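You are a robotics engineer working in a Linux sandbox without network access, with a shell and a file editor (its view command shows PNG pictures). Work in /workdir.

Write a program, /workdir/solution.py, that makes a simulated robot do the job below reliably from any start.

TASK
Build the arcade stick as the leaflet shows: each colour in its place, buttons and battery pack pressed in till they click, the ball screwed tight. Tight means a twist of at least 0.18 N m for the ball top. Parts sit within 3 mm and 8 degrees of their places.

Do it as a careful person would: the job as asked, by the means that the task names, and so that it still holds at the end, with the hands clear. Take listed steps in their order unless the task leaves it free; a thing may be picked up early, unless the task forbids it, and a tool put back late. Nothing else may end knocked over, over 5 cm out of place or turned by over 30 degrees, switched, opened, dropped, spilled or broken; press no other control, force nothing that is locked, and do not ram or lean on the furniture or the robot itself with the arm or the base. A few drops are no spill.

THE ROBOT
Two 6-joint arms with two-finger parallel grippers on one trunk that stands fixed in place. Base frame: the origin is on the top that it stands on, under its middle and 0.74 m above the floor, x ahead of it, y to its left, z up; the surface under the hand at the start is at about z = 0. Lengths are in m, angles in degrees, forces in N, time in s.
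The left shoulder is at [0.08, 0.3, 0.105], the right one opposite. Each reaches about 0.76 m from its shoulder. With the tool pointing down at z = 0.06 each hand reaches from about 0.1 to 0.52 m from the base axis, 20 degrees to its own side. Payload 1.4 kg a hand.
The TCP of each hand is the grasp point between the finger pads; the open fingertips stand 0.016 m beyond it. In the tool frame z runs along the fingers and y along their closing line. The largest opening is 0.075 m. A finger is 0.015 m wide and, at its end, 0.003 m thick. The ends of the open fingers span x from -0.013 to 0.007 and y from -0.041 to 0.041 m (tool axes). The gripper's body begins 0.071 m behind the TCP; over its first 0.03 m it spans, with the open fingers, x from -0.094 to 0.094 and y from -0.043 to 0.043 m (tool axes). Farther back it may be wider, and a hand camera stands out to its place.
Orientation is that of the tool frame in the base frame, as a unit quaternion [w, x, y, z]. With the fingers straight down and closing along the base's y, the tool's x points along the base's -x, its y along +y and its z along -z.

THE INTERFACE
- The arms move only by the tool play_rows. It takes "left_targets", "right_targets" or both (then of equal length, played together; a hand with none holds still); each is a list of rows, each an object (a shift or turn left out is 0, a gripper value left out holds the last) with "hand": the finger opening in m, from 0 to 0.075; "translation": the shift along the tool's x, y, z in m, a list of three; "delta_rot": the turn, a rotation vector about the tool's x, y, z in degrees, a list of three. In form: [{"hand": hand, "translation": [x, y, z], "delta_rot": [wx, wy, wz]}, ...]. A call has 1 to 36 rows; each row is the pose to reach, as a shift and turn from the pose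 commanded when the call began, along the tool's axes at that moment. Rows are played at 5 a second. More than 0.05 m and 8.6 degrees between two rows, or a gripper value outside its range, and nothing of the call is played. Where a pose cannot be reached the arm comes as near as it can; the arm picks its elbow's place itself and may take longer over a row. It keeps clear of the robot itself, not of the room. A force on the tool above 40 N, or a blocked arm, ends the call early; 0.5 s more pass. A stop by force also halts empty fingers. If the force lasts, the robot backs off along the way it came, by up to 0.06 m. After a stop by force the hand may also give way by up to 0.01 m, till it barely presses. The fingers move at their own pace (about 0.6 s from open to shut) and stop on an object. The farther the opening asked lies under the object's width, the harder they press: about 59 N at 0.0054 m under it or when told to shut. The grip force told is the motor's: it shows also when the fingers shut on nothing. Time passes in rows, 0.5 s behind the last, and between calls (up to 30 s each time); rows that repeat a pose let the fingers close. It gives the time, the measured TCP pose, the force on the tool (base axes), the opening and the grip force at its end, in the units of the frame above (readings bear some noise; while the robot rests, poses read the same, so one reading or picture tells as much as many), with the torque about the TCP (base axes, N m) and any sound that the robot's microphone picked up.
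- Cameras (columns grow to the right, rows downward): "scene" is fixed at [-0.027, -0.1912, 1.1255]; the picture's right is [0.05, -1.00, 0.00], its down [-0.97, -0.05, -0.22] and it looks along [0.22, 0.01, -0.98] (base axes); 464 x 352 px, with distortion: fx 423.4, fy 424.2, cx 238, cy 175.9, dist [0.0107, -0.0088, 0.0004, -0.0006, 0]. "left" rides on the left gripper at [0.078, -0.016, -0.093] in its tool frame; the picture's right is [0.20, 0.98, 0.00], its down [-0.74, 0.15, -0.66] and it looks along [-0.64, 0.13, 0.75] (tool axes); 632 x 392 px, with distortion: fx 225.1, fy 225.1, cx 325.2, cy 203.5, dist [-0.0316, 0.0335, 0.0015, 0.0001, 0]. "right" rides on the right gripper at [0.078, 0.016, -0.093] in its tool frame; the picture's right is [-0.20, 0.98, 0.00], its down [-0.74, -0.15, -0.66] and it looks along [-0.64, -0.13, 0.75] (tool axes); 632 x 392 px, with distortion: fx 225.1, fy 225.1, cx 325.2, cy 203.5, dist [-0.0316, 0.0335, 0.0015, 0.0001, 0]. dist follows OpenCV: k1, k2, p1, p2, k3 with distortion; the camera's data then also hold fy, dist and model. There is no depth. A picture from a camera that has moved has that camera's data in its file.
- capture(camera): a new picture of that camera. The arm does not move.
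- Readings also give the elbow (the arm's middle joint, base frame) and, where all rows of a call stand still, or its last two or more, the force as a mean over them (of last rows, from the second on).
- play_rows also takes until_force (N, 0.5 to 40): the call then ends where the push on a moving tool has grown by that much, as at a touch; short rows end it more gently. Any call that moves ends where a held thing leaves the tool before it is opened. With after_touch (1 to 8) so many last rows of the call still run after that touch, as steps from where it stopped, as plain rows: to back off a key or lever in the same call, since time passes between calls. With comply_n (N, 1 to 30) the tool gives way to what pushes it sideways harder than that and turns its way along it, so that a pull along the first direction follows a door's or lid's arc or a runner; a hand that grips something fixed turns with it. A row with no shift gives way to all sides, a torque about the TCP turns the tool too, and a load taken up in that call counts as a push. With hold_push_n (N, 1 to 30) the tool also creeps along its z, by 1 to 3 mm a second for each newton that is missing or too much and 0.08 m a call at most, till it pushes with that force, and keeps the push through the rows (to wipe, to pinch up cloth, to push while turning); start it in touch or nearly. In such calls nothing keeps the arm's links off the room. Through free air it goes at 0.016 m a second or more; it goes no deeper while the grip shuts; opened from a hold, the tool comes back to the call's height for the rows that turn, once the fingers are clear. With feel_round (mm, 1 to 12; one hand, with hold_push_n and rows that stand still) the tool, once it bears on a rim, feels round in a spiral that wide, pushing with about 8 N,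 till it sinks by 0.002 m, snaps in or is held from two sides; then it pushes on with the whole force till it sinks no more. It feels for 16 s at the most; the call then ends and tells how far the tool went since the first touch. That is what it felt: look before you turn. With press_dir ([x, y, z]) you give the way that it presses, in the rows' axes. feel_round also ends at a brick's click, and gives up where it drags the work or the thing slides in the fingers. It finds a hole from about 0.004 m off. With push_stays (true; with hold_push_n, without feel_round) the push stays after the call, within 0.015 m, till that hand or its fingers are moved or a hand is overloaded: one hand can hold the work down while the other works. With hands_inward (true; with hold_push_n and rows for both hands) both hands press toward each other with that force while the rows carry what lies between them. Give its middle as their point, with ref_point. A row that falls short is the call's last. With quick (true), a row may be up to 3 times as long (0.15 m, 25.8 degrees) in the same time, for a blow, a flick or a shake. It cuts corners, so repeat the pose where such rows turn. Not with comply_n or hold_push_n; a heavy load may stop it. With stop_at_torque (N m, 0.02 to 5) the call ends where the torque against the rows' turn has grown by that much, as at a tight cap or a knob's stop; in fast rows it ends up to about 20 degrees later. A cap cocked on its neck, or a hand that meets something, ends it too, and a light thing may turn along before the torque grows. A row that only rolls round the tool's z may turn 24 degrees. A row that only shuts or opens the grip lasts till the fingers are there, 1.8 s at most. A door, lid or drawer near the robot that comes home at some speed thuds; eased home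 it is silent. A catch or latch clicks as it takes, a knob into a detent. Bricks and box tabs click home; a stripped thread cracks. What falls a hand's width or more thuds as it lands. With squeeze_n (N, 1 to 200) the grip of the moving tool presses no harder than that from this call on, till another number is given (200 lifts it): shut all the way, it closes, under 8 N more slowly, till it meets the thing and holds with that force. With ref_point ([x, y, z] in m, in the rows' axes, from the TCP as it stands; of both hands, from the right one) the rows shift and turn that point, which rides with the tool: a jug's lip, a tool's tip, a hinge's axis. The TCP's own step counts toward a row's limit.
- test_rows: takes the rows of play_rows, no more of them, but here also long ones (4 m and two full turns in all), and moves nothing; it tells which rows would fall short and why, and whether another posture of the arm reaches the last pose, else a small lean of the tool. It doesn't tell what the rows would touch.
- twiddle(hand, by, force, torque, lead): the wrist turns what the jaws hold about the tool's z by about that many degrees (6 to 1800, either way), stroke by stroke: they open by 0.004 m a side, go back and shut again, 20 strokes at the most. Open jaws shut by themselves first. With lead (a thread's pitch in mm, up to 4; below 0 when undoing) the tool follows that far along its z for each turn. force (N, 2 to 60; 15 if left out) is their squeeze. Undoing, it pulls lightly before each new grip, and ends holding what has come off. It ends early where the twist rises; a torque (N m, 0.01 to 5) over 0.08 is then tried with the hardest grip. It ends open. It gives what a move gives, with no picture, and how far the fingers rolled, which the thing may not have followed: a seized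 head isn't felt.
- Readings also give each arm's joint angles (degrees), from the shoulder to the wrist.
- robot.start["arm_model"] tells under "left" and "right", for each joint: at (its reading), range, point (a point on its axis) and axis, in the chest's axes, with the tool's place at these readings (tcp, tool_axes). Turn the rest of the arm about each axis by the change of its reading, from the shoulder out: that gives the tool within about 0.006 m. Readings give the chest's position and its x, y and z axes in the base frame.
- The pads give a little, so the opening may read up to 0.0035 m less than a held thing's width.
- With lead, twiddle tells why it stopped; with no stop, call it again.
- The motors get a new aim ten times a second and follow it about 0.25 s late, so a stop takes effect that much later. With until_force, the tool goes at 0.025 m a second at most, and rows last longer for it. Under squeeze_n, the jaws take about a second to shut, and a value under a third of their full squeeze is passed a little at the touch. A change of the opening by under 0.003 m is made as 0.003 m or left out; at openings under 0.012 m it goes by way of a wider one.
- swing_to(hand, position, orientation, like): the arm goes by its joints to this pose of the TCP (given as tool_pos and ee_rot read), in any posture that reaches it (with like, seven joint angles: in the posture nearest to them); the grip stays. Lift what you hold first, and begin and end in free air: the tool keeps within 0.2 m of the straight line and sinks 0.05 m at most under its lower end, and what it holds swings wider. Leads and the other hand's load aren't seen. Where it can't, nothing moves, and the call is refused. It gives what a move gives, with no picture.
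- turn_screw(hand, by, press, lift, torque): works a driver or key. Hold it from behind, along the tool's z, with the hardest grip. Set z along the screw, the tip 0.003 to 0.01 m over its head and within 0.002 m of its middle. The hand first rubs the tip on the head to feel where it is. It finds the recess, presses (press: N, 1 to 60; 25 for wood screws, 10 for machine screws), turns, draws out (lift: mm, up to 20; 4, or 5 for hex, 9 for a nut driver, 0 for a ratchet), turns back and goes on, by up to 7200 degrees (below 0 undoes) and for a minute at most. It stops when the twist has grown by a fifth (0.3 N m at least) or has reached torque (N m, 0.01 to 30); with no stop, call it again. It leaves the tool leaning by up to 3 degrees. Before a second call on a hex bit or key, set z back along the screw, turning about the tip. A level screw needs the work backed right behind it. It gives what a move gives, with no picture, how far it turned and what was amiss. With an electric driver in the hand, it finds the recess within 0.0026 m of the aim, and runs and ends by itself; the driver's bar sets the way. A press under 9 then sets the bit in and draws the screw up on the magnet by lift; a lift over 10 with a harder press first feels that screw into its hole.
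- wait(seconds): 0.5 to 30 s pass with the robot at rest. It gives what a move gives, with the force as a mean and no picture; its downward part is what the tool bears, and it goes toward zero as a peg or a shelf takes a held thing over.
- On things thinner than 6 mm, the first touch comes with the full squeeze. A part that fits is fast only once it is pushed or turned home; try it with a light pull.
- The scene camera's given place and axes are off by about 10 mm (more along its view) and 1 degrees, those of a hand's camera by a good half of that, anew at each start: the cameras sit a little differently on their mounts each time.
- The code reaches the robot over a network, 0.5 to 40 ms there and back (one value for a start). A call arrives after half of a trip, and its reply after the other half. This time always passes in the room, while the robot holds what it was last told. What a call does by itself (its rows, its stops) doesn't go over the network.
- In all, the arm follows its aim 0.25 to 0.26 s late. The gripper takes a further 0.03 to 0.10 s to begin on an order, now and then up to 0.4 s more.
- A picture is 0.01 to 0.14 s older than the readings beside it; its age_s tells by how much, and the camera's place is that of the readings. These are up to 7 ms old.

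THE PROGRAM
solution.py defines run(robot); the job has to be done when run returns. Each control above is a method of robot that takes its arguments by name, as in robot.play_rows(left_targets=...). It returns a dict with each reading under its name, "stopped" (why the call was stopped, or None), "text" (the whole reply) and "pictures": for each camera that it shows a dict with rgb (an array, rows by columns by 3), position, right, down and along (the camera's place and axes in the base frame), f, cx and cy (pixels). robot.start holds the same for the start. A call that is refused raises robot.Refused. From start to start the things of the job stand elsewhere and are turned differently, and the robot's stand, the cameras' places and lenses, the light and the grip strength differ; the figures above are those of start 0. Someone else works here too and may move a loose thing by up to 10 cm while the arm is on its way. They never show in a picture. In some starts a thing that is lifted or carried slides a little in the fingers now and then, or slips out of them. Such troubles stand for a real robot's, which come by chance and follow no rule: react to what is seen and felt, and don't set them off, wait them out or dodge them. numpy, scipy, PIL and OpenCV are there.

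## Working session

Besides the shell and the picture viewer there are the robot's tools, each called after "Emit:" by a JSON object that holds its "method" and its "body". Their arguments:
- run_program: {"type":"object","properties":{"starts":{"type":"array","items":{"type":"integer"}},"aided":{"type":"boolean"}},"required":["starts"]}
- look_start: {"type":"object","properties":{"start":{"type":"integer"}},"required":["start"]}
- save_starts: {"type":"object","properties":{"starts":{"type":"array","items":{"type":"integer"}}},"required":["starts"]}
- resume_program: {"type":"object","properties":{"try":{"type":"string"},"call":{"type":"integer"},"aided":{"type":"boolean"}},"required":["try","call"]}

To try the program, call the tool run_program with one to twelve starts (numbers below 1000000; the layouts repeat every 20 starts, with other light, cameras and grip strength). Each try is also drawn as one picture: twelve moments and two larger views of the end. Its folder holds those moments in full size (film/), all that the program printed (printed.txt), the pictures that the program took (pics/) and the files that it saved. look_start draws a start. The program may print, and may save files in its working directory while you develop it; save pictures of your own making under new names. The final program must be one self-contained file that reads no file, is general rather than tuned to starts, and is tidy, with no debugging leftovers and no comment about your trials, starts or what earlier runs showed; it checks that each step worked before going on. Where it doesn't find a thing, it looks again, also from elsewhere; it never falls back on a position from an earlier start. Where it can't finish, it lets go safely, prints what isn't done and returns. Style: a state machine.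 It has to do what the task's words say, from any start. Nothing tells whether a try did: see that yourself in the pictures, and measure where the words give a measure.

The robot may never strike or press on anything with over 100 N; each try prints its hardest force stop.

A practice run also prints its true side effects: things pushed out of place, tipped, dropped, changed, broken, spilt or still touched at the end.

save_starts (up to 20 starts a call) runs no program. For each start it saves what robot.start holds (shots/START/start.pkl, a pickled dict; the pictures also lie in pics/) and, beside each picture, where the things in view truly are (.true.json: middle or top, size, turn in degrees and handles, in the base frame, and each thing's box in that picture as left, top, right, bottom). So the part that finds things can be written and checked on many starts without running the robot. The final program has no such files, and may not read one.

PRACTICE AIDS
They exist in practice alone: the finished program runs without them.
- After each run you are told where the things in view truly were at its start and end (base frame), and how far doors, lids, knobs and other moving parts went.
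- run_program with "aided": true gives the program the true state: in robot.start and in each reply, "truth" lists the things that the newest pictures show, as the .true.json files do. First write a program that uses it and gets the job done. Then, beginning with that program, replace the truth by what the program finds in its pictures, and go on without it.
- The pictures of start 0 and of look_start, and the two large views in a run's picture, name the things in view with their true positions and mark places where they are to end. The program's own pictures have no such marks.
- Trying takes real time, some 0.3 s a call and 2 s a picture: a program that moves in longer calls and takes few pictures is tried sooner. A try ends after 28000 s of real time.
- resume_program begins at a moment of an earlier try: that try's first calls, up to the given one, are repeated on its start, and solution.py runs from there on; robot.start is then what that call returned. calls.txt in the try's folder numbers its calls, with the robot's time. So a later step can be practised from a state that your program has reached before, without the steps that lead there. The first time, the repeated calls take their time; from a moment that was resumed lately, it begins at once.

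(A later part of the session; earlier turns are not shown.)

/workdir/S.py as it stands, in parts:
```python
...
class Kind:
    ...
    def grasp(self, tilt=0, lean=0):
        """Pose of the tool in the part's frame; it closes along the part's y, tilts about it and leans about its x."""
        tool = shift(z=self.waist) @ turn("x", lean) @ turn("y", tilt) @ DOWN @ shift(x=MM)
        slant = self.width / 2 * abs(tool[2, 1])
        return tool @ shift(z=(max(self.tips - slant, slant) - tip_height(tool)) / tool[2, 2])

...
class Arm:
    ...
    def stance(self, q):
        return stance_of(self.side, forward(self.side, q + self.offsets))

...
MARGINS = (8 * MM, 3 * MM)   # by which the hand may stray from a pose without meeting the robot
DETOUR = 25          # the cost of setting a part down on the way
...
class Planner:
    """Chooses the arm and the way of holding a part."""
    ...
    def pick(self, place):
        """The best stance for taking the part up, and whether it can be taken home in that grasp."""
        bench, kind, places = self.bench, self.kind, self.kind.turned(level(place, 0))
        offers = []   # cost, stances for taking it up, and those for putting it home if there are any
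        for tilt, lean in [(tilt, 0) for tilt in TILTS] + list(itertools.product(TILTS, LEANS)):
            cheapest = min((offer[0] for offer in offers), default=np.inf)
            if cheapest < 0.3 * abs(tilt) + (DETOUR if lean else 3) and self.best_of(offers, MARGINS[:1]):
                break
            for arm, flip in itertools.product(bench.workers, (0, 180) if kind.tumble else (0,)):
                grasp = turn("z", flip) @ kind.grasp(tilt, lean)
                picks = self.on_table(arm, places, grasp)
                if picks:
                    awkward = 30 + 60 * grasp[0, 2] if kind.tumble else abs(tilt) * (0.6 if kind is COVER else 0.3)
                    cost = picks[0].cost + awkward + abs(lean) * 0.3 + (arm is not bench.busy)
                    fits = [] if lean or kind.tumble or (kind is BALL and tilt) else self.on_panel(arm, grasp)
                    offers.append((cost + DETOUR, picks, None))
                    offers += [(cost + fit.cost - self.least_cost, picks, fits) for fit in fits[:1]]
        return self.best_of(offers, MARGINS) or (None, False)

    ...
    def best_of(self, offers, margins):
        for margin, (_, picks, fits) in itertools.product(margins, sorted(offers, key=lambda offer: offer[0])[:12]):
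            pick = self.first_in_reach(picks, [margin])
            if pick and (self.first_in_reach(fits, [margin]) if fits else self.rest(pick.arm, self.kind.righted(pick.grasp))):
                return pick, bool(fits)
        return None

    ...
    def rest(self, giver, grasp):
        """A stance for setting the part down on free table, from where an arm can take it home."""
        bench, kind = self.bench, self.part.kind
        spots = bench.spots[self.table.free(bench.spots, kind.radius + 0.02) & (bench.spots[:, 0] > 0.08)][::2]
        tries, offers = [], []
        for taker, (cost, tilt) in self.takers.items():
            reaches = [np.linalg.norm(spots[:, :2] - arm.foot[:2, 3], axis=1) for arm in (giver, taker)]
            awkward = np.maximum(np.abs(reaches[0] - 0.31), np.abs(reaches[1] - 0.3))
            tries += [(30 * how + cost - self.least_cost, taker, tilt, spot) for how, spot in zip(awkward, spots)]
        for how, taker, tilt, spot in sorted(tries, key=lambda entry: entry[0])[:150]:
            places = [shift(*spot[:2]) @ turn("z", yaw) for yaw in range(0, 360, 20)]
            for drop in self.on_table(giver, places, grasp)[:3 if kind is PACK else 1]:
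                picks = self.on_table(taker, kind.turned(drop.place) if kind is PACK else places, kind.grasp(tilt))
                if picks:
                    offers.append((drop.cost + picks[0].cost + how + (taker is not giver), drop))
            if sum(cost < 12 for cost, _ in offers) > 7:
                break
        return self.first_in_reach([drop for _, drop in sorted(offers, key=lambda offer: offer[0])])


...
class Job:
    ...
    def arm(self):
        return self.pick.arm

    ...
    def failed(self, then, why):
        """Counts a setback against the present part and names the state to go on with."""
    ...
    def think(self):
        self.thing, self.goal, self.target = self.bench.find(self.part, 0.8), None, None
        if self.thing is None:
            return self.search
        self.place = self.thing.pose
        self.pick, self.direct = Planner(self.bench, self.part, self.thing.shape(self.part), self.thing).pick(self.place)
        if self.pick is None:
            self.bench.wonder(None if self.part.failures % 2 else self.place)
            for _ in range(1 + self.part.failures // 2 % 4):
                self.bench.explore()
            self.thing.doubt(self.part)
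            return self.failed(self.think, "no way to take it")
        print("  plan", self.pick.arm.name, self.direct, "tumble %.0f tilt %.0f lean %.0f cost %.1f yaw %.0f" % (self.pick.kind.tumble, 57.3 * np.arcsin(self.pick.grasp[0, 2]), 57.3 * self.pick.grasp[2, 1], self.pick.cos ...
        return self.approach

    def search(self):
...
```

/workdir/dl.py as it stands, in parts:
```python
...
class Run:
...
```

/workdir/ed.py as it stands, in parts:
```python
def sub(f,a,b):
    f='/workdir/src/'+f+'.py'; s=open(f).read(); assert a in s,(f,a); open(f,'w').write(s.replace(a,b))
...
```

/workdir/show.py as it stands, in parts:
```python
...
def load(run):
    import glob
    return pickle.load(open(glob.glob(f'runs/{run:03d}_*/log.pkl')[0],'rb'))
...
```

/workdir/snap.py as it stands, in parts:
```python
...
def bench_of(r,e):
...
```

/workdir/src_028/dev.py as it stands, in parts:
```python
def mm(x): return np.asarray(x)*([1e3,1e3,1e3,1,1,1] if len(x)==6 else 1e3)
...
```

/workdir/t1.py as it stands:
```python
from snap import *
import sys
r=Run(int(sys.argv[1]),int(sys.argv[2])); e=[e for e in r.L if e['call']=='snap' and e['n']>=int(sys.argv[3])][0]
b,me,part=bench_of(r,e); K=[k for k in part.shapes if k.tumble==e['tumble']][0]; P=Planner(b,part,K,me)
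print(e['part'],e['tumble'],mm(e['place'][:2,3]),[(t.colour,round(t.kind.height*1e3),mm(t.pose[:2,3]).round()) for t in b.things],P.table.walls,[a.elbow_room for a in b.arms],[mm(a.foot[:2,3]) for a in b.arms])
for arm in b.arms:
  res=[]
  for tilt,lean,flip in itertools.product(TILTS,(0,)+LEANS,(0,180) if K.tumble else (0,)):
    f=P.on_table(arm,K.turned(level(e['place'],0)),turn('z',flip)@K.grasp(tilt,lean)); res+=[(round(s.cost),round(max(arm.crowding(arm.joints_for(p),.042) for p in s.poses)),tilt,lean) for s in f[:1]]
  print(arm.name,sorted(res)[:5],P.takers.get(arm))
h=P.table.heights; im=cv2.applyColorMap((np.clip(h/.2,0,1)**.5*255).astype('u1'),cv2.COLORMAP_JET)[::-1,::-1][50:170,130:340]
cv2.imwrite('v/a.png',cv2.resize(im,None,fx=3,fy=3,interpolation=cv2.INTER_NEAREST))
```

```bash
cd /workdir && cat src/s4.py src/s5.py
```

```text
# ---------------------------------------------------------------- the arms

PLAY = np.array([0.18, 0.6, 0.5, 0.48, 0.34, 0.3])   # how far friction makes each joint trail its aim
READY = np.array([0, -10, 108, 80, 90, 0.0])
FOLDED = np.array([0, -45, 108, 77, 90, 0.0])
FORWARD = np.array([0, 18, 70, 84, 90, 0.0])
RAISED = np.array([0, -20, 50, 40, 90, 0.0])
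TRAVEL_HEIGHT = 0.145 + FLANGE_TO_TCP[2, 3]          # of the flange: what the hand holds clears the shaft
WIDE_OPEN = 75 * MM


class Interrupted(Exception):
    """The robot ended a move early."""


class Arm:
    """One arm. Its joint readings plus the calibrated offsets give the true pose of the tool."""

    def __init__(self, robot, name):
        self.robot, self.name, self.side = robot, name, SIDES[name]
        self.mount = self.sighted_mount = camera_mount(self.side)
        self.base, self.offsets = np.eye(4), np.zeros(6)
        self.wood = self.lens = None
        self.calibrated = self.heard_snap = False
        self.outlooks = []          # joint readings from which it has looked at the case
        self.elbow_room = 0.06      # how far the elbow may swing out sideways
        self.read(robot.start)
        self.aim, self.heading = self.q, np.zeros(6)

    def read(self, reply):
        pose = shift(*reply[self.name + "_tool_pos"])
        pose[:3, :3] = Rotation.from_quat(np.roll(reply[self.name + "_ee_rot"], -1)).as_matrix()
        self.q, self.opening = inverse(self.side, pose), reply[self.name + "_opening"]
        self.push, self.twist = reply[self.name + "_ft_force"][2], reply[self.name + "_wrist_torque"][2]
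        self.heard_snap |= "snap" in reply["text"].partition("heard")[2]
        return reply

    def tool_at(self, q):
        return self.base @ forward(self.side, q + self.offsets)

    def joints_for(self, tool):
        return inverse(self.side, inv(self.base) @ tool) - self.offsets

    def calibrate(self, sightings):
        """Fits the arm's errors to pairs of joint readings and true camera poses; returns the worst miss."""
        def misses(x):
            mount = from_step(np.r_[0, 0, 0, x[9:]]) @ self.sighted_mount
            return np.array([to_step(inv(camera) @ shift(*x[:3]) @ forward(self.side, q + x[3:9]) @ mount)
                             for q, camera in sightings])

        def residuals(scaled):
            return np.r_[(misses(scaled * usual) / ([MM] * 3 + [0.25] * 3)).ravel(), scaled]

        usual = np.array([0.025, 0.025, 0.008, 1.5, 1, 1, 3, 2, 3, 0.5, 0.5, 0.3])   # of the foot, the joints and the camera
        x = usual * least_squares(residuals, np.zeros(12), loss="soft_l1", f_scale=2).x
        worst = np.linalg.norm(misses(x)[:, :3], axis=1).max()
        self.base, self.offsets, self.mount = shift(*x[:3]), x[3:9], from_step(np.r_[0, 0, 0, x[9:]]) @ self.sighted_mount
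        return worst

    @property
    def tool(self):
        return self.tool_at(self.q)

    @property
    def foot(self):
        """Pose of the arm's foot, as the hand finds it when it is near."""
        return shift(*(self.tool_at(READY) - forward(self.side, READY))[:3, 3]) @ foot(self.side)

    def rows(self, path, **extra):
        back = inv(forward(self.side, self.aim))
        steps = [to_step(back @ forward(self.side, q)) for q in path]
        for before, step in zip(steps, steps[1:]):
            if np.linalg.norm(step[3:] - before[3:]) > 180:
                step[3:] *= 1 - 360 / np.linalg.norm(step[3:])
        rows = [dict(translation=step[:3].tolist(), delta_rot=step[3:].tolist(), **extra) for step in steps]
        return {self.name + "_targets": rows}

    def anchor(self):
        """Sets the aim to where the arm is, after a call that has moved the aim by itself."""
        pose = forward(self.side, self.q)
        self.aim, self.heading = self.q, np.zeros(6)
        try:
            self.read(self.robot.swing_to(hand=self.name, position=pose[:3, 3].tolist(), like=np.insert(self.q, 2, 0).tolist(),
                                          orientation=np.roll(Rotation.from_matrix(pose[:3, :3]).as_quat(), 1).tolist()))
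        except self.robot.Refused:
            pass

    def play(self, aims, hand=None, **options):
        """Plays joint aims."""
        spaced = []
        for before, aim in zip([self.aim] + aims, aims):
            step = to_step(inv(forward(self.side, before)) @ forward(self.side, aim))
            count = 1 + int(max(np.linalg.norm(step[:3]) / 0.042, np.linalg.norm(step[3:]) / 7.5))
            spaced += list(np.linspace(before, aim, count + 1)[1:])
        for chunk in np.array_split(np.array(spaced), 1 + (len(spaced) - 1) // 36):
            rows = self.rows(chunk) if hand is None else self.rows(chunk, hand=float(min(hand, WIDE_OPEN)))
            reply = self.read(self.robot.play_rows(**rows, **options))
            self.aim = chunk[-1]
            if reply["stopped"] or "short by" in reply["text"]:
                self.anchor()
                raise Interrupted(reply["stopped"] or "a row fell short")

    def follow(self, path, hand=None, **options):
        """Goes through joint readings, each joint's aim leading by what friction holds it back."""
        slack = PLAY * np.where(self.heading == 0, 1, 2.5)
        lead, last, aims = np.clip(self.aim - self.q, -slack, slack), self.q, []
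        for q in path:
            moving = np.abs(q - last) > np.where((q - last) * self.heading > 0, 0.03, 0.09)
            way = np.where(moving, np.sign(q - last), self.heading)
            lead = np.where(moving & ((way != self.heading) | (lead * way < 0.4 * PLAY)), way * PLAY, lead)
            last, self.heading = np.where(moving, q, last), way
            aims.append(np.clip(last + lead, JOINT_LOW, JOINT_HIGH))
        self.play(aims + aims[-1:], hand, **options)

    def line(self, tool, pace=0.012):
        """Joint readings along the straight way to a pose."""
        start = self.tool
        step = to_step(inv(start) @ tool)
        count = 1 + int(max(np.linalg.norm(step[:3]) / pace, np.linalg.norm(step[3:]) / 4))
        return [self.joints_for(start @ from_step(step * (i + 1) / count)) for i in range(count)]

    def glide(self, tool, pace=0.012):
        self.follow(self.line(tool, pace))

    def settle(self, tool, within=0.8 * MM, tries=7):
        """Goes to a pose in free air and corrects what friction leaves."""
        for attempt in range(tries):
            error = self.tool[:3, 3] - tool[:3, 3]
            if np.hypot(*error[:2]) < within and abs(error[2]) < 1.3 * within and angle_between(tool, self.tool) < 1.2:
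                return
            if attempt == 3 and np.linalg.norm(error) > 2.5 * MM:
                self.anchor()
            self.glide(tool)

    def touch(self, tool, beyond=8 * MM, pace=0.004):
        """Lowers the hand to a pose and aims past it, so that it rests lightly on what it meets."""
        self.glide(shift(z=-beyond) @ tool, pace)
        self.heading = np.zeros(6)

    def feel(self, tool, height, pace=0.004):
        """Lowers the hand till it rests on something, expected with the fingertips at a height; returns their height."""
        for _ in range(3):
            self.touch(with_tips_at(tool, height), pace=pace)
            if tip_height(self.tool) > height - 4 * MM:
                break
            height = tip_height(self.tool)
        return tip_height(self.tool)

    def force(self, motion):
        """Moves the aim of a hand that bears on something, by a motion in the base frame."""
        self.heading = np.zeros(6)
        start = self.tool_at(self.aim)
        step = to_step(inv(start) @ motion @ start)
        self.play([self.joints_for(start @ from_step(step * share)) for share in (0.33, 0.67, 1, 1)])

    def rub(self, radius, bearing, ease):
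        """Takes the aim of a hand that rests on something to and fro, in three directions from a bearing and eased upward."""
        middle = shift(z=ease) @ self.tool_at(self.aim)
        points = [turn("z", bearing + angle) @ shift(radius * share)
                  for angle in (0, 60, 120) for share in (0.5, 1, 1, 0.5, 0, -0.5, -1, -1, -0.5, 0)]
        self.play([self.joints_for(shift(*point[:3, 3]) @ middle) for point in points] + [self.aim] * 3)

    def relax(self):
        """Takes the push off the hand without moving it."""
        self.heading = np.zeros(6)
        self.play([self.q] * 2)

    def rise(self, height):
        """Lifts the hand straight up, leaning it where the wrist's range ends."""
        start = self.tool
        self.follow([self.eased(shift(z=z) @ start) for z in np.linspace(0, height, 2 + int(abs(height) / 0.012))[1:]])

    def descend(self):
        """Lowers the hand in short steps till it rests on something."""
        for _ in range(25):
            height = tip_height(self.tool)
            self.rise(-0.01)
            if tip_height(self.tool) > height - 0.004:
                return

    def eased(self, tool):
        return self.eased_at(stance_of(self.side, inv(self.base) @ tool))

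    def eased_at(self, stance):
        """Joint readings for a stance, the hand pitched forward as far as the wrist's range demands."""
        for pitch in range(40):
            q = joints_at(self.side, stance - [0, 0, 0, pitch, 0, 0]) - self.offsets
            if q[3] < JOINT_HIGH[3] - 2 and q[2] > JOINT_LOW[2] + 8:
                break
        return q

    def grip(self, opening, **options):
        self.play([self.aim] * 2, opening, **options)

    def stance(self, q):
        return stance_of(self.side, forward(self.side, q + self.offsets))

    def above(self, stance):
        """A stance lifted to the height for travelling."""
        return np.r_[stance[:2], max(stance[2], TRAVEL_HEIGHT - self.base[2, 3]), min(stance[3], 180), stance[4:]]

    def way_to(self, q, via=None):
        """Joint readings for a trip: up, across round the arm's own foot and the mast, and down."""
        first, last = self.stance(self.q), self.stance(q)
        tops = [self.above(first), self.above(last)]
        if via is not None:
            tops[1:1] = [np.r_[via, top[2:]] for top in tops]
        stops, path = [first] + tops + [last], []
        for a, b in zip(stops, stops[1:]):
            length = max(np.linalg.norm(b[:3] - a[:3]) / 0.026, np.abs(b[3:] - a[3:]).max() / 5)
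            for share in (1 - np.cos(np.linspace(0, np.pi, 3 + int(length))[1:])) / 2 if length > 0.05 else ():
                stance = a + share * (b - a)
                for centre, berth in ((foot(self.side)[:2, 3], 0.2), (np.zeros(2), 0.17)):
                    ends = [min(berth, np.linalg.norm(end[:2] - centre)) for end in (a, b)]
                    away = stance[:2] - centre
                    stance[:2] = centre + away * max(1, (ends[0] + share * (ends[1] - ends[0])) / np.linalg.norm(away))
                path.append(self.eased_at(stance))
        return path + [q]

    def overreach(self, q):
        """How much too far the elbow swings out sideways, or the arm toward the mast, at joint readings."""
        _, elbow, _, flange, _ = links(self.side, q)
        start = foot(self.side)[:2, 3]
        way = flange[:2, 3] - start
        mast = np.linalg.norm(start + way * np.clip(-(start @ way) / (way @ way), 0, 1))
        swing = self.side * (start[1] - elbow[1, 3]) if q[0] > 0 else 0
        return max(0, 0.075 - mast, swing - self.elbow_room) if joint_room(q) > -0.5 else np.inf

    def allows(self, q):
        return self.overreach(q) == 0

    def crowding(self, q, opening):
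        """A cost for bringing the hand near the feet, or near the arm's own shoulder and upper arm."""
        shoulder, *_, read = links(self.side, q)
        skewed = shift(*read[:3, 3] - self.tool_at(q)[:3, 3]) @ self.tool_at(q)
        balls = hand_balls(self.side, round(opening, 3))
        middles, radii = np.vstack([carry(read, balls[:, :3]), carry(skewed, balls[:, :3])]), np.tile(balls[:, 3], 2)
        boxes = [(foot(side), (0, 0, -73), (20, 86, 14), 22) for side in SIDES.values()]
        boxes += [(shoulder, (0, 0, 0), (0, 0, 0), 44), (shoulder, (0, 0, 130), (15, 15, 130), 15),
                  (foot(-self.side), (0, 0, 0), (0, 0, 300), 65)]
        gaps = [np.linalg.norm(np.maximum(np.abs(carry(inv(frame), middles) / MM - middle) - half, 0), axis=1) - rounding
                for frame, middle, half, rounding in boxes]
        return np.interp(np.min(gaps - radii / MM), (-40, 3, 8, 14, 25, 50), (1000, 120, 50, 14, 3, 0))

    def passes(self, path):
        """Whether the robot finds a path in reach and clear of itself."""
        path = path[::-1][::1 + len(path) // 30][::-1]
        try:
            return "fall short" not in self.robot.test_rows(**self.rows(path))["text"]
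        except self.robot.Refused:
            return False

    def body(self, q):
        """Convex pieces round the links and the gripper."""
        frames = self.base @ np.array(links(self.side, q + self.offsets))
        cube = np.array(list(itertools.product((-0.045, 0.045), repeat=3)))
        joints = [foot(self.side) @ shift(z=-0.06)] + list(frames[:-1])
        pieces = [np.vstack([carry(a, cube), carry(b, cube)]) for a, b in zip(joints, joints[1:])]
        return pieces + [carry(frames[-1], piece) for piece in fingers(self.opening) + [PALM, CAMERA]]

    def fold(self, q):
        if np.abs(self.q - q).max() > 3:
            self.follow(list(np.linspace(self.q, q, 9)[1:]))

    def underside(self, q, opening):
        """Points on the lower faces of the hand and of the wrist's motor at joint readings."""
        _, _, wrist, _, tool = links(self.side, q + self.offsets)
        return np.vstack([carry(self.base @ tool, hand_points(round(opening, 3))), carry(self.base @ wrist, WRIST_MOTOR)])

    def find_camera(self):
        """Finds where the camera sits on the hand from the look of the fingers; returns whether they were made out."""
        views = []
        for opening in (75, 55, 35, 15):
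            self.grip(opening * MM)
            views.append((self.look(), self.opening))
        fit = fit_mount(self.side, views)
        self.mount = self.sighted_mount = inv(fit.pose)
        self.lens = views[-1][0]
        hand = self.lens.covered([carry(fit.pose, piece) for piece in fingers(self.opening) + [PALM]])
        self.lens.hidden = cv2.dilate(np.pad(hand[1:-1, 1:-1], 1, constant_values=1), disc(20))
        return fit.share > 0.7

    def look(self):
        view = View(self.robot.capture(camera=self.name)["pictures"][self.name], self.wood)
        view.pose = self.tool @ self.mount
        view.hidden = view.covered([carry(inv(self.mount), piece) for piece in fingers(self.opening) + [PALM]], 2)
        return view


# ---------------------------------------------------------------- the room

class Room:
    """A map of the table: for each cell, a height above which it has been seen to be free."""
    CELL, CORNER, SHAPE, TALL = 0.005, np.array([-0.2, -0.95]), (190, 380), 0.4

    def __init__(self):
        self.cells = np.moveaxis(np.indices(self.SHAPE), 0, 2) * self.CELL + self.CORNER
        self.heights = np.full(self.SHAPE, self.TALL, np.float32)

    def level(self, height):
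        return np.dstack([self.cells, np.full(self.SHAPE, height)]).astype(np.float32)

    def carve(self, view, free, farthest, lowest=0.0):
        """Lowers the map to the rays of the pixels that are marked as free."""
        free = cv2.erode(free.astype(np.uint8), disc(1))
        for height in np.arange(lowest, 0.17, 0.02):
            points = carry(inv(view.pose).astype(np.float32), self.level(height))
            near = (points[..., 2] > 0.03) & (np.linalg.norm(points, axis=2) < farthest) & (self.heights > height)
            self.heights[near] = np.where(sample(free, view.pixels(points[near]), 0), height, self.heights[near])

    def breadth(self, side):
        """How far the bare table has been seen to reach to a side."""
        reaches = np.where(self.heights == 0, -side * self.cells[..., 1], 0).max(1)
        return np.percentile(reaches[reaches > 0], 85)

    def tops(self):
        """The heights, with what stands free far ahead taken to lean back, as the leaflet does."""
        tall = cv2.morphologyEx((self.heights > 0.17).astype(np.uint8), cv2.MORPH_CLOSE, disc(2))
        table = self.heights == 0
        between = np.maximum.accumulate(table, 1) & np.maximum.accumulate(table[:, ::-1], 1)[:, ::-1]
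        leaning = (tall > 0) & between & (self.cells[..., 0] > 0.3)
        slope = np.minimum(0.02 + 2 * self.CELL * np.cumsum(leaning, 0), 0.28)
        return np.where(leaning, slope, self.heights).astype(np.float32)

    def stamp(self, heights, corners, height):
        """Sets the cells under a convex thing to its height."""
        hull = cv2.convexHull(((corners[:, :2] - self.CORNER) / self.CELL)[:, ::-1].astype(np.float32))
        cv2.fillConvexPoly(heights, np.round(hull * 16).astype(np.int32), float(height), shift=4)

    def at(self, heights, points):
        return sample(heights, ((points[..., :2] - self.CORNER) / self.CELL)[..., ::-1], self.TALL)


def find_case(view, room):
    """Rough pose of the case in the scene camera's view: a dark panel with wood round it."""
    dark = (view.rgb[..., 1] < 0.75) & (view.rgb[..., 2] > 1.3 * view.rgb[..., 1])
    evidence = np.where(view.colours["wood"], -1, np.where(dark, 1, -0.5)) * (view.hidden == 0)
    plan = sample(evidence.astype(np.float32), view.project(room.level(PANEL_HEIGHT)), 0)
    offsets = (np.moveaxis(np.indices((81, 81)), 0, 2) - 40) * room.CELL
    best = (-np.inf, None)
    for yaw in range(-180, 0, 3):
        beyond = (np.abs(offsets @ turn("z", yaw)[:2, :2]) - PANEL[:, :2].max(0)).max(2)
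        score = cv2.filter2D(plan, -1, (beyond < 0).astype(np.float32) - ((beyond >= 0) & (beyond < 0.025)))
        score[(room.cells[..., 0] < 0.12) | (room.cells[..., 0] > 0.5)] = -np.inf
        cell = np.unravel_index(score.argmax(), score.shape)
        if score[cell] > best[0]:
            best = score[cell], shift(*room.cells[cell], PANEL_HEIGHT) @ turn("z", yaw)
    return best[1]


class Clearance:
    """Tells how badly points of an arm crowd what stands on the table."""
    RINGS = ((-9, 3000), (-5, 1500), (-2, 1000), (1, 1000), (2, 200), (4, 30), (7, 4))   # cells of margin and their weight

    def __init__(self, room, heights):
        self.room, self.heights = room, heights
        self.walls = [(side, room.breadth(side)) for side in SIDES.values()]
        self.maps = [((cv2.dilate if cells > 0 else cv2.erode)(heights, disc(abs(cells))), weight) for cells, weight in self.RINGS]

    def free(self, points, radius):
        """Whether the table is bare within a radius of each point."""
        return self.room.at(cv2.dilate(self.heights, disc(round(radius / Room.CELL))), points) < 0.002

    def cost(self, points):
        """A cost for each set of points; above 1 they come within a centimetre of something."""
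        points = np.asarray(points)
        total = sum(np.interp((-side * points[..., 1]).max(1) - breadth, (-0.03, -0.008, 0.003, 0.2), (0, 6, 60, 2500))
                    for side, breadth in self.walls)
        for heights, weight in self.maps:
            tops = self.room.at(heights, points)
            depths = np.where(tops > 0.002, np.clip(tops + 0.004 - points[..., 2], 0, 0.012), 0)
            total += weight * (depths.max(1) + 0.1 * depths.sum(1))
        return total

    def of_arm(self, arm, path, opening):
        """The worst cost along a path of joint readings, the arm's own body included."""
        return self.cost([arm.underside(q, opening) for q in path]).max() + max(arm.crowding(q, opening) for q in path)
```

```bash
cd /workdir && cat snap.py; python - <<'E'
import pickle
L=pickle.load(open('runs/033_start2221/log.pkl','rb'))
for e in L:
    if e['call']=='test_rows' and (700<=e['n']<=786 or 609<e['n']<614 or 633<e['n']<640):
        print(e['n'], e['r']['text'][:260].replace('\n',' / '))
E
python t1.py 33 2221 768
```

```text
from dl import *
import sys
def bench_of(r,e):
    b=Bench(FakeRobot(r.st)); b.room.heights=e['heights'].astype(np.float32); b.case=e['case']; me=None
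    KS={(round(k.width,4),round(k.height,4)):k for k in sum(TOPPLED.values(),())+(BIG_BUTTON,SMALL_BUTTON,COVER,SLEEVE,PACK,BALL)}
    for w,h,c,p,isme in e['things']:
        t=Thing([Sighting(KS[round(w,4),round(h,4)],c,p,.5,np.array([0,0,1.]))]); b.things.append(t)
        if isme: me=t
    for p,pl in zip(b.parts,e['placed']): p.placed=pl
    for a,(base,off,mount,er,cal) in zip(b.arms,e['arms']):
        a.base,a.offsets,a.mount,a.elbow_room,a.calibrated=base,off,mount,er,cal
        lk=[x for x in r.looks if x['h']==a.name][3]; v=r.view(lk); hand=v.covered([carry(inv(mount),p) for p in fingers(.015)+[PALM]]); v.hidden=cv2.dilate(np.pad(hand[1:-1,1:-1],1,constant_values=1),disc(20)); a.lens=v
    return b,me,[p for p in b.parts if p.name==e['part']][0]
def gaps(arm,q,opening):
    balls=hand_balls(arm.side,round(opening,3)); out=[]
    shoulder,*_,read=links(arm.side,q)
    for tool in (read,shift(*read[:3, 3] - arm.tool_at(q)[:3, 3]) @ arm.tool_at(q)):
        boxes=[(foot(arm.side),(0,0,-73),(20,86,14),22),(shoulder,(0,0,0),(0,0,0),44),(shoulder,(0,0,130),(15,15,130),15)]
        for frame,middle,half,rounding in boxes:
            beyond=np.abs(carry(inv(frame)@tool,balls[:,:3])/MM-middle)-half
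            out.append((np.linalg.norm(np.maximum(beyond,0),axis=1)-rounding-balls[:,3]/MM).min())
    return np.array(out)
if __name__=='__main__':
    r=Run(int(sys.argv[1]),int(sys.argv[2])); S=[e for e in r.L if e['call']=='snap']; print([(e['n'],e['part']) for e in S]); e=S[int(sys.argv[3])]
    b,me,part=bench_of(r,e); K=part.kind; cl=b.clearance(but=me); arm=b.arms[1]
    print('place',mm(e['place'][:3,3]),'base',mm(arm.base[:3,3]),arm.offsets,'walls',cl.walls,'true',[t['centre'] for t in r.truth.values() if t['name'].startswith(part.colour)])
    res=[]
    for tilt in range(-40,41,10):
      for lean in (0,10,-10,17,-17):
        for yaw in range(0,360,10):
            place=level(e['place'],0)@turn('z',yaw-yaw_of(e['place'])); g=K.grasp(tilt,lean); P=[with_tips_at(place@g,h) for h in (HOVER,0)]; Q=[arm.joints_for(p) for p in P]
            if min(joint_room(q) for q in Q)<2: continue
            U=np.array([arm.underside(q,.048) for q in Q]); wall=max(6000*np.maximum(0,(-s*U[...,1]).max()+.01-br) for s,br in cl.walls)
            c=cl.cost(U).max(); cr=max(arm.crowding(q,.048) for q in Q); G=np.min([gaps(arm,q,.048) for q in Q],0)
            res.append((c+cr,tilt,lean,yaw,wall,c-wall,cr,all(arm.allows(q) for q in Q),G,Q[1]))
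    for key in (lambda x:x[0],lambda x:x[0]+3*abs(x[2])):
        res.sort(key=key)
        for x in res[:8]: print('%.0f tilt %d lean %d yaw %d wall %.0f map %.0f crowd %.0f'%x[:7],x[7],x[8].round(),x[9].round())
        print()
    h=cl.heights; im=cv2.applyColorMap((np.clip(h/.2,0,1)**.5*255).astype('u1'),cv2.COLORMAP_JET)[::-1,::-1][70:,180:320]
    cv2.imwrite('v/a.png',cv2.resize(im,None,fx=5,fy=5,interpolation=cv2.INTER_NEAREST))
612 every row is in reach
613 every row is in reach
636 every row is in reach
637 every row is in reach
638 every row is in reach
704 right hand would fall short: row 11, 12, 13, 14 (row 11: the arm would meet the robot's body; short by 0.016 m and 0.0 degrees; no clear posture reaches the last pose from here; it does with the tool turned by [-14.0, 6.0, 1.0] degrees about the base axes)
705 right hand would fall short: row 11, 12, 13, 14 (row 11: the arm would meet the robot's body; short by 0.041 m and 0.0 degrees; no clear posture reaches the last pose from here; it does with the tool turned by [-6.0, 13.0, 5.0] degrees about the base axes)
706 right hand would fall short: row 13, 14 (row 13: the arm would meet the robot's body; short by 0.01 m and 0.0 degrees; no clear posture reaches the last pose from here; it does with the tool turned by [-6.0, 14.0, 1.0] degrees about the base axes)
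707 every row is in reach
708 every row is in reach
709 every row is in reach
710 every row is in reach
727 every row is in reach
728 every row is in reach
736 right hand would fall short: row 13 (row 13: the arm would meet the robot's body; short by 0.006 m and 0.0 degrees; another posture of the arm reaches the last pose)
737 every row is in reach
744 every row is in reach
745 every row is in reach
746 every row is in reach
747 every row is in reach
760 every row is in reach
761 every row is in reach
769 every row is in reach
775 right hand would fall short: row 13 (row 13: the arm would meet the robot's body; short by 0.006 m and 0.0 degrees; another posture of the arm reaches the last pose)
776 every row is in reach
782 every row is in reach
783 every row is in reach
784 every row is in reach
785 every row is in reach
battery pack 0.0 [120.37  -8.97] [('black', 28, array([ 374., -432.])), ('grey', 22, array([372.,  11.])), ('black', 28, array([ 372., -506.])), ('white', 8, array([260.,  24.])), ('red', 30, array([397., -70.])), ('teal', 32, array([120.,  -9.]))] [(-1, np.float64(0.5350000000000001)), (1, np.float64(0.655))] [0.06, np.float64(0.255)] [array([ 64.64, 292.61]), array([  54.53, -307.21])]
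left [(0, 0, -30, -17), (0, 0, -30, -10), (0, 0, -30, 0), (0, 0, -20, -17), (0, 0, -20, -10)] (np.float64(10.550139532905384), -20)
right [(0, 0, -20, 0), (0, 0, -10, 0), (0, 0, -10, 10), (0, 0, -10, 17), (0, 0, 0, 0)] (np.float64(6.224060113322797), 0)
```

```bash
cd /workdir && grep -n "class Part" -A32 src/s2.py; cat ed.py; cat mk.sh final.sh; grep -n "def apart" -A4 src/s1.py; grep -n "class FakeRobot" -A14 dl.py
```

```text
139:class Part:
140-    """One of the kit's parts and where it belongs."""
141-
142-    def __init__(self, name, kind, colour, place):
143-        self.name, self.kind, self.colour = name, kind, colour
144-        self.home = shift(place[0] * MM, place[1] * MM, -kind.sunk)
145-        self.entry = self.home @ shift(z=kind.sunk + (0 if kind in HOLES else SHAFT_LENGTH))
146-        self.shapes = (kind,) + TOPPLED.get(kind, ())
147-        self.placed = self.done = False   # in its place; and pressed or screwed home as well
148-        self.failures, self.abandoned = 0, False
149-        self.shunned = []                 # poses of the tool at which something went wrong with it
150-
151-
152-# Depths below the panel or the shaft's top at which a part that is being lowered is checked; at the last it is let go.
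153-STAGES = {BIG_BUTTON: (8,), SMALL_BUTTON: (8,), PACK: (7, 13), COVER: (7, 18, 38), SLEEVE: (7, 18, 31), BALL: (7,)}
154-# Heights above its home at which a part may come to rest on the shaft.
155-CATCHES = {COVER: (SHAFT_SHOULDER, 0), SLEEVE: (SHAFT_SHOULDER + SLEEVE.sunk, 0), BALL: (3 * MM,)}
156-
157-BERTH = 14 * MM      # by which the fingers open wider than a part to take it
158-WIDE_BERTH = 20 * MM   # if it is only roughly known
159-RELEASE = 8 * MM     # and to let it go
160-
161-# One finger in the tool frame, y counted from its pad.
162-TIP = 16 * MM
163-FINGER = np.array([[7, 0, 16], [7, 2.35, 16], [7.75, 6.92, -11.5], [8.36, 18.4, -40],
164-                   [-5.15, -0.1, 16], [-41.3, 1.6, -25], [-5.15, 2.35, 16]]) * MM
165-FINGER_ROOT = np.array([[8, 0, -11.5], [8, 7, -11.5], [-29, 0, -11.5], [-29, 7, -11.5],
166-                        [10, -1, -58], [10, 26, -48], [10, 26, -58], [-75, 0, -62], [-75, 26, -62]]) * MM
167-PALM = np.array(list(itertools.product((-94, -8), (-58, 58), (-62, -130)))) * MM
168-CAMERA = np.array(list(itertools.product((55, 100), (-42, 42), (-78, -130)))) * MM
169-FOOT_PLATE, FOOT_SWEEP = slab(72, 200, 4, 0), lathe((70, 0))
170-WRIST_MOTOR = np.array(list(itertools.product((-115, -80, -45), (-38, 0, 38), (WRIST / MM + 35,)))) * MM
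171-
def sub(f,a,b):
    f='/workdir/src/'+f+'.py'; s=open(f).read(); assert a in s,(f,a); open(f,'w').write(s.replace(a,b))
def between(f,a,b,new):
    f='/workdir/src/'+f+'.py'; s=open(f).read(); i=s.index(a); j=s.index(b,i+1) if b else len(s); open(f,'w').write(s[:i]+new+s[j:])
#!/bin/bash
# usage: mk.sh [extra files...]  -> S.py (library) and solution.py (with harness)
cd /workdir; cat src/s[0-9].py > S.py; [ -f src/tmp.py ] && cat src/tmp.py >> S.py
cat S.py "$@" src/dev.py > solution.py; python -c "import solution"
#!/bin/bash
cd /workdir; cat src/s[0-9].py | grep -v '#D$' > solution.py; python -c "import solution" && python unused.py
74:def apart(a, b):
75-    """Level distance between two poses."""
76-    return np.hypot(*(a[:2, 3] - b[:2, 3]))
77-
78-
21:class FakeRobot:
22-    def __init__(s,st): s.start=pickle.load(open(f'shots/{st%20}/start.pkl','rb'))
23-def survey_views(r):
24-    """calibrated views of a run of x1, in the true frame"""
25-    c=r.truth[('arcade stick case',)]; case=shift(*c['centre'][:2],.048)@turn('z',c['yaw']); F={e['index']:e['fit'] for e in r.L if e['call']=='casefit'}; out=[]
26-    for h in SIDES:
27-        E=[e for e in r.looks if e['h']==h and e['index'] in F]; G=[e for e in E if F[e['index']]['hits']>150 and F[e['index']]['share']>.8]
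28-        if len(G)<2: continue
29-        a=Arm(FakeRobot(r.st),h); a.mount=E[0]['mount']; a.calibrate([(e['q'],case@inv(F[e['index']]['pose'])) for e in G[:4]])
30-        for e in E:
31-            v=r.view(e); v.pose=a.tool_at(e['q'])@a.mount; v.h=h; v.e=e; out.append(v)
32-    return out,case
33-def tname(n):
34-    if 'arcade button' in n: return n.split()[0],BIG_BUTTON
35-    return {'dust cover':('white',COVER),'lever sleeve':('grey',SLEEVE),'small black button':('black',SMALL_BUTTON),'battery pack':('teal',PACK),'ball top':('red',BALL)}.get(n,(None,None))
```

```bash
cd /workdir && cp -r src src_033 && python - <<'E'
from ed import *
sub('s7','''            cheapest = min((offer[0] for offer in offers), default=np.inf)
            if cheapest < 0.3 * abs(tilt) + (DETOUR if lean else 3) and self.best_of(offers, MARGINS[:1]):
                break
''','''            good_enough = 0.3 * abs(tilt) + (DETOUR if lean else 3)
            if self.best_of([offer for offer in offers if offer[0] < good_enough], MARGINS[:1]):
                break
''')
sub('s2','''        self.shunned = []                 # poses of the tool at which something went wrong with it
''','''        self.shunned = []                 # poses of the tool at which something went wrong with it
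        self.dead_ends = []               # places where it stood upright and yet could not be taken home from
''')
sub('s7','''        tries, offers = [], []
''','''        stuck = sum(np.linalg.norm(spots[:, :2] - place[:2, 3], axis=1) < 0.04 for place in self.part.dead_ends)
        tries, offers = [], []
''')
sub('s7','''            tries += [(30 * how + cost - self.least_cost, taker, tilt, spot) for how, spot in zip(awkward, spots)]
''','''            tries += [(how + cost - self.least_cost, taker, tilt, spot) for how, spot in zip(30 * awkward + 12 * stuck, spots)]
''')
sub('s8','''            return self.failed(self.think, "no way to take it")
''','''            return self.failed(self.think, "no way to take it")
        if not self.direct and not self.pick.kind.tumble:
            self.part.dead_ends.append(self.place)
''')
E
./mk.sh && cat > t4.py <<'E'
from snap import *
import sys,time
r=Run(int(sys.argv[1]),int(sys.argv[2])); e=[e for e in r.L if e['call']=='snap' and e['n']>=int(sys.argv[3])][0]
b,me,part=bench_of(r,e); K=[k for k in part.shapes if k.tumble==e['tumble']][0]
def in_reach(self,stance,margin):
    table=stance.place[2,3]<0.01 and abs(stance.place[1,3]-e['place'][1,3])<.01
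    ok=not(stance.arm.name=='right' and table); print('  test',stance.arm.name,mm(stance.place[:3,3]).round(),round(stance.cost,1),margin,ok); return ok
Planner.in_reach=in_reach
t=time.time(); pick,direct=Planner(b,part,K,me).pick(e['place']); print(pick.arm.name,direct,pick.cost,57.3*np.arcsin(pick.grasp[0,2]),time.time()-t)
for n in range(3):
    s=Planner(b,part,K,me).rest(b.arms[0],K.grasp(0)); print('rest',mm(s.place[:2,3]),s.cost); part.dead_ends.append(s.place)
E
python t4.py 33 2221 768
```

```text
  test right [120.  -9.   0.] 0.3 0.008 False
  test right [120.  -9.   0.] 0.3 0.008 False
  test right [120.  -9.   0.] 0.2 0.008 False
  test left [120.  -9.   0.] 0.1 0.008 True
  test left [ 307. -150.    0.] 4.6 0.008 True
left True 0.08301763257277026 20.001473227855023 0.06544661521911621
  test left [120. -10.   0.] 0.1 0.008 True
rest [120. -10.] 0.07401308969043853
  test left [160.  10.   0.] 0.1 0.008 True
rest [160.  10.] 0.07162980046071951
  test left [100. -50.   0.] 0.7 0.008 True
rest [100. -50.] 0.6820018733540966
```

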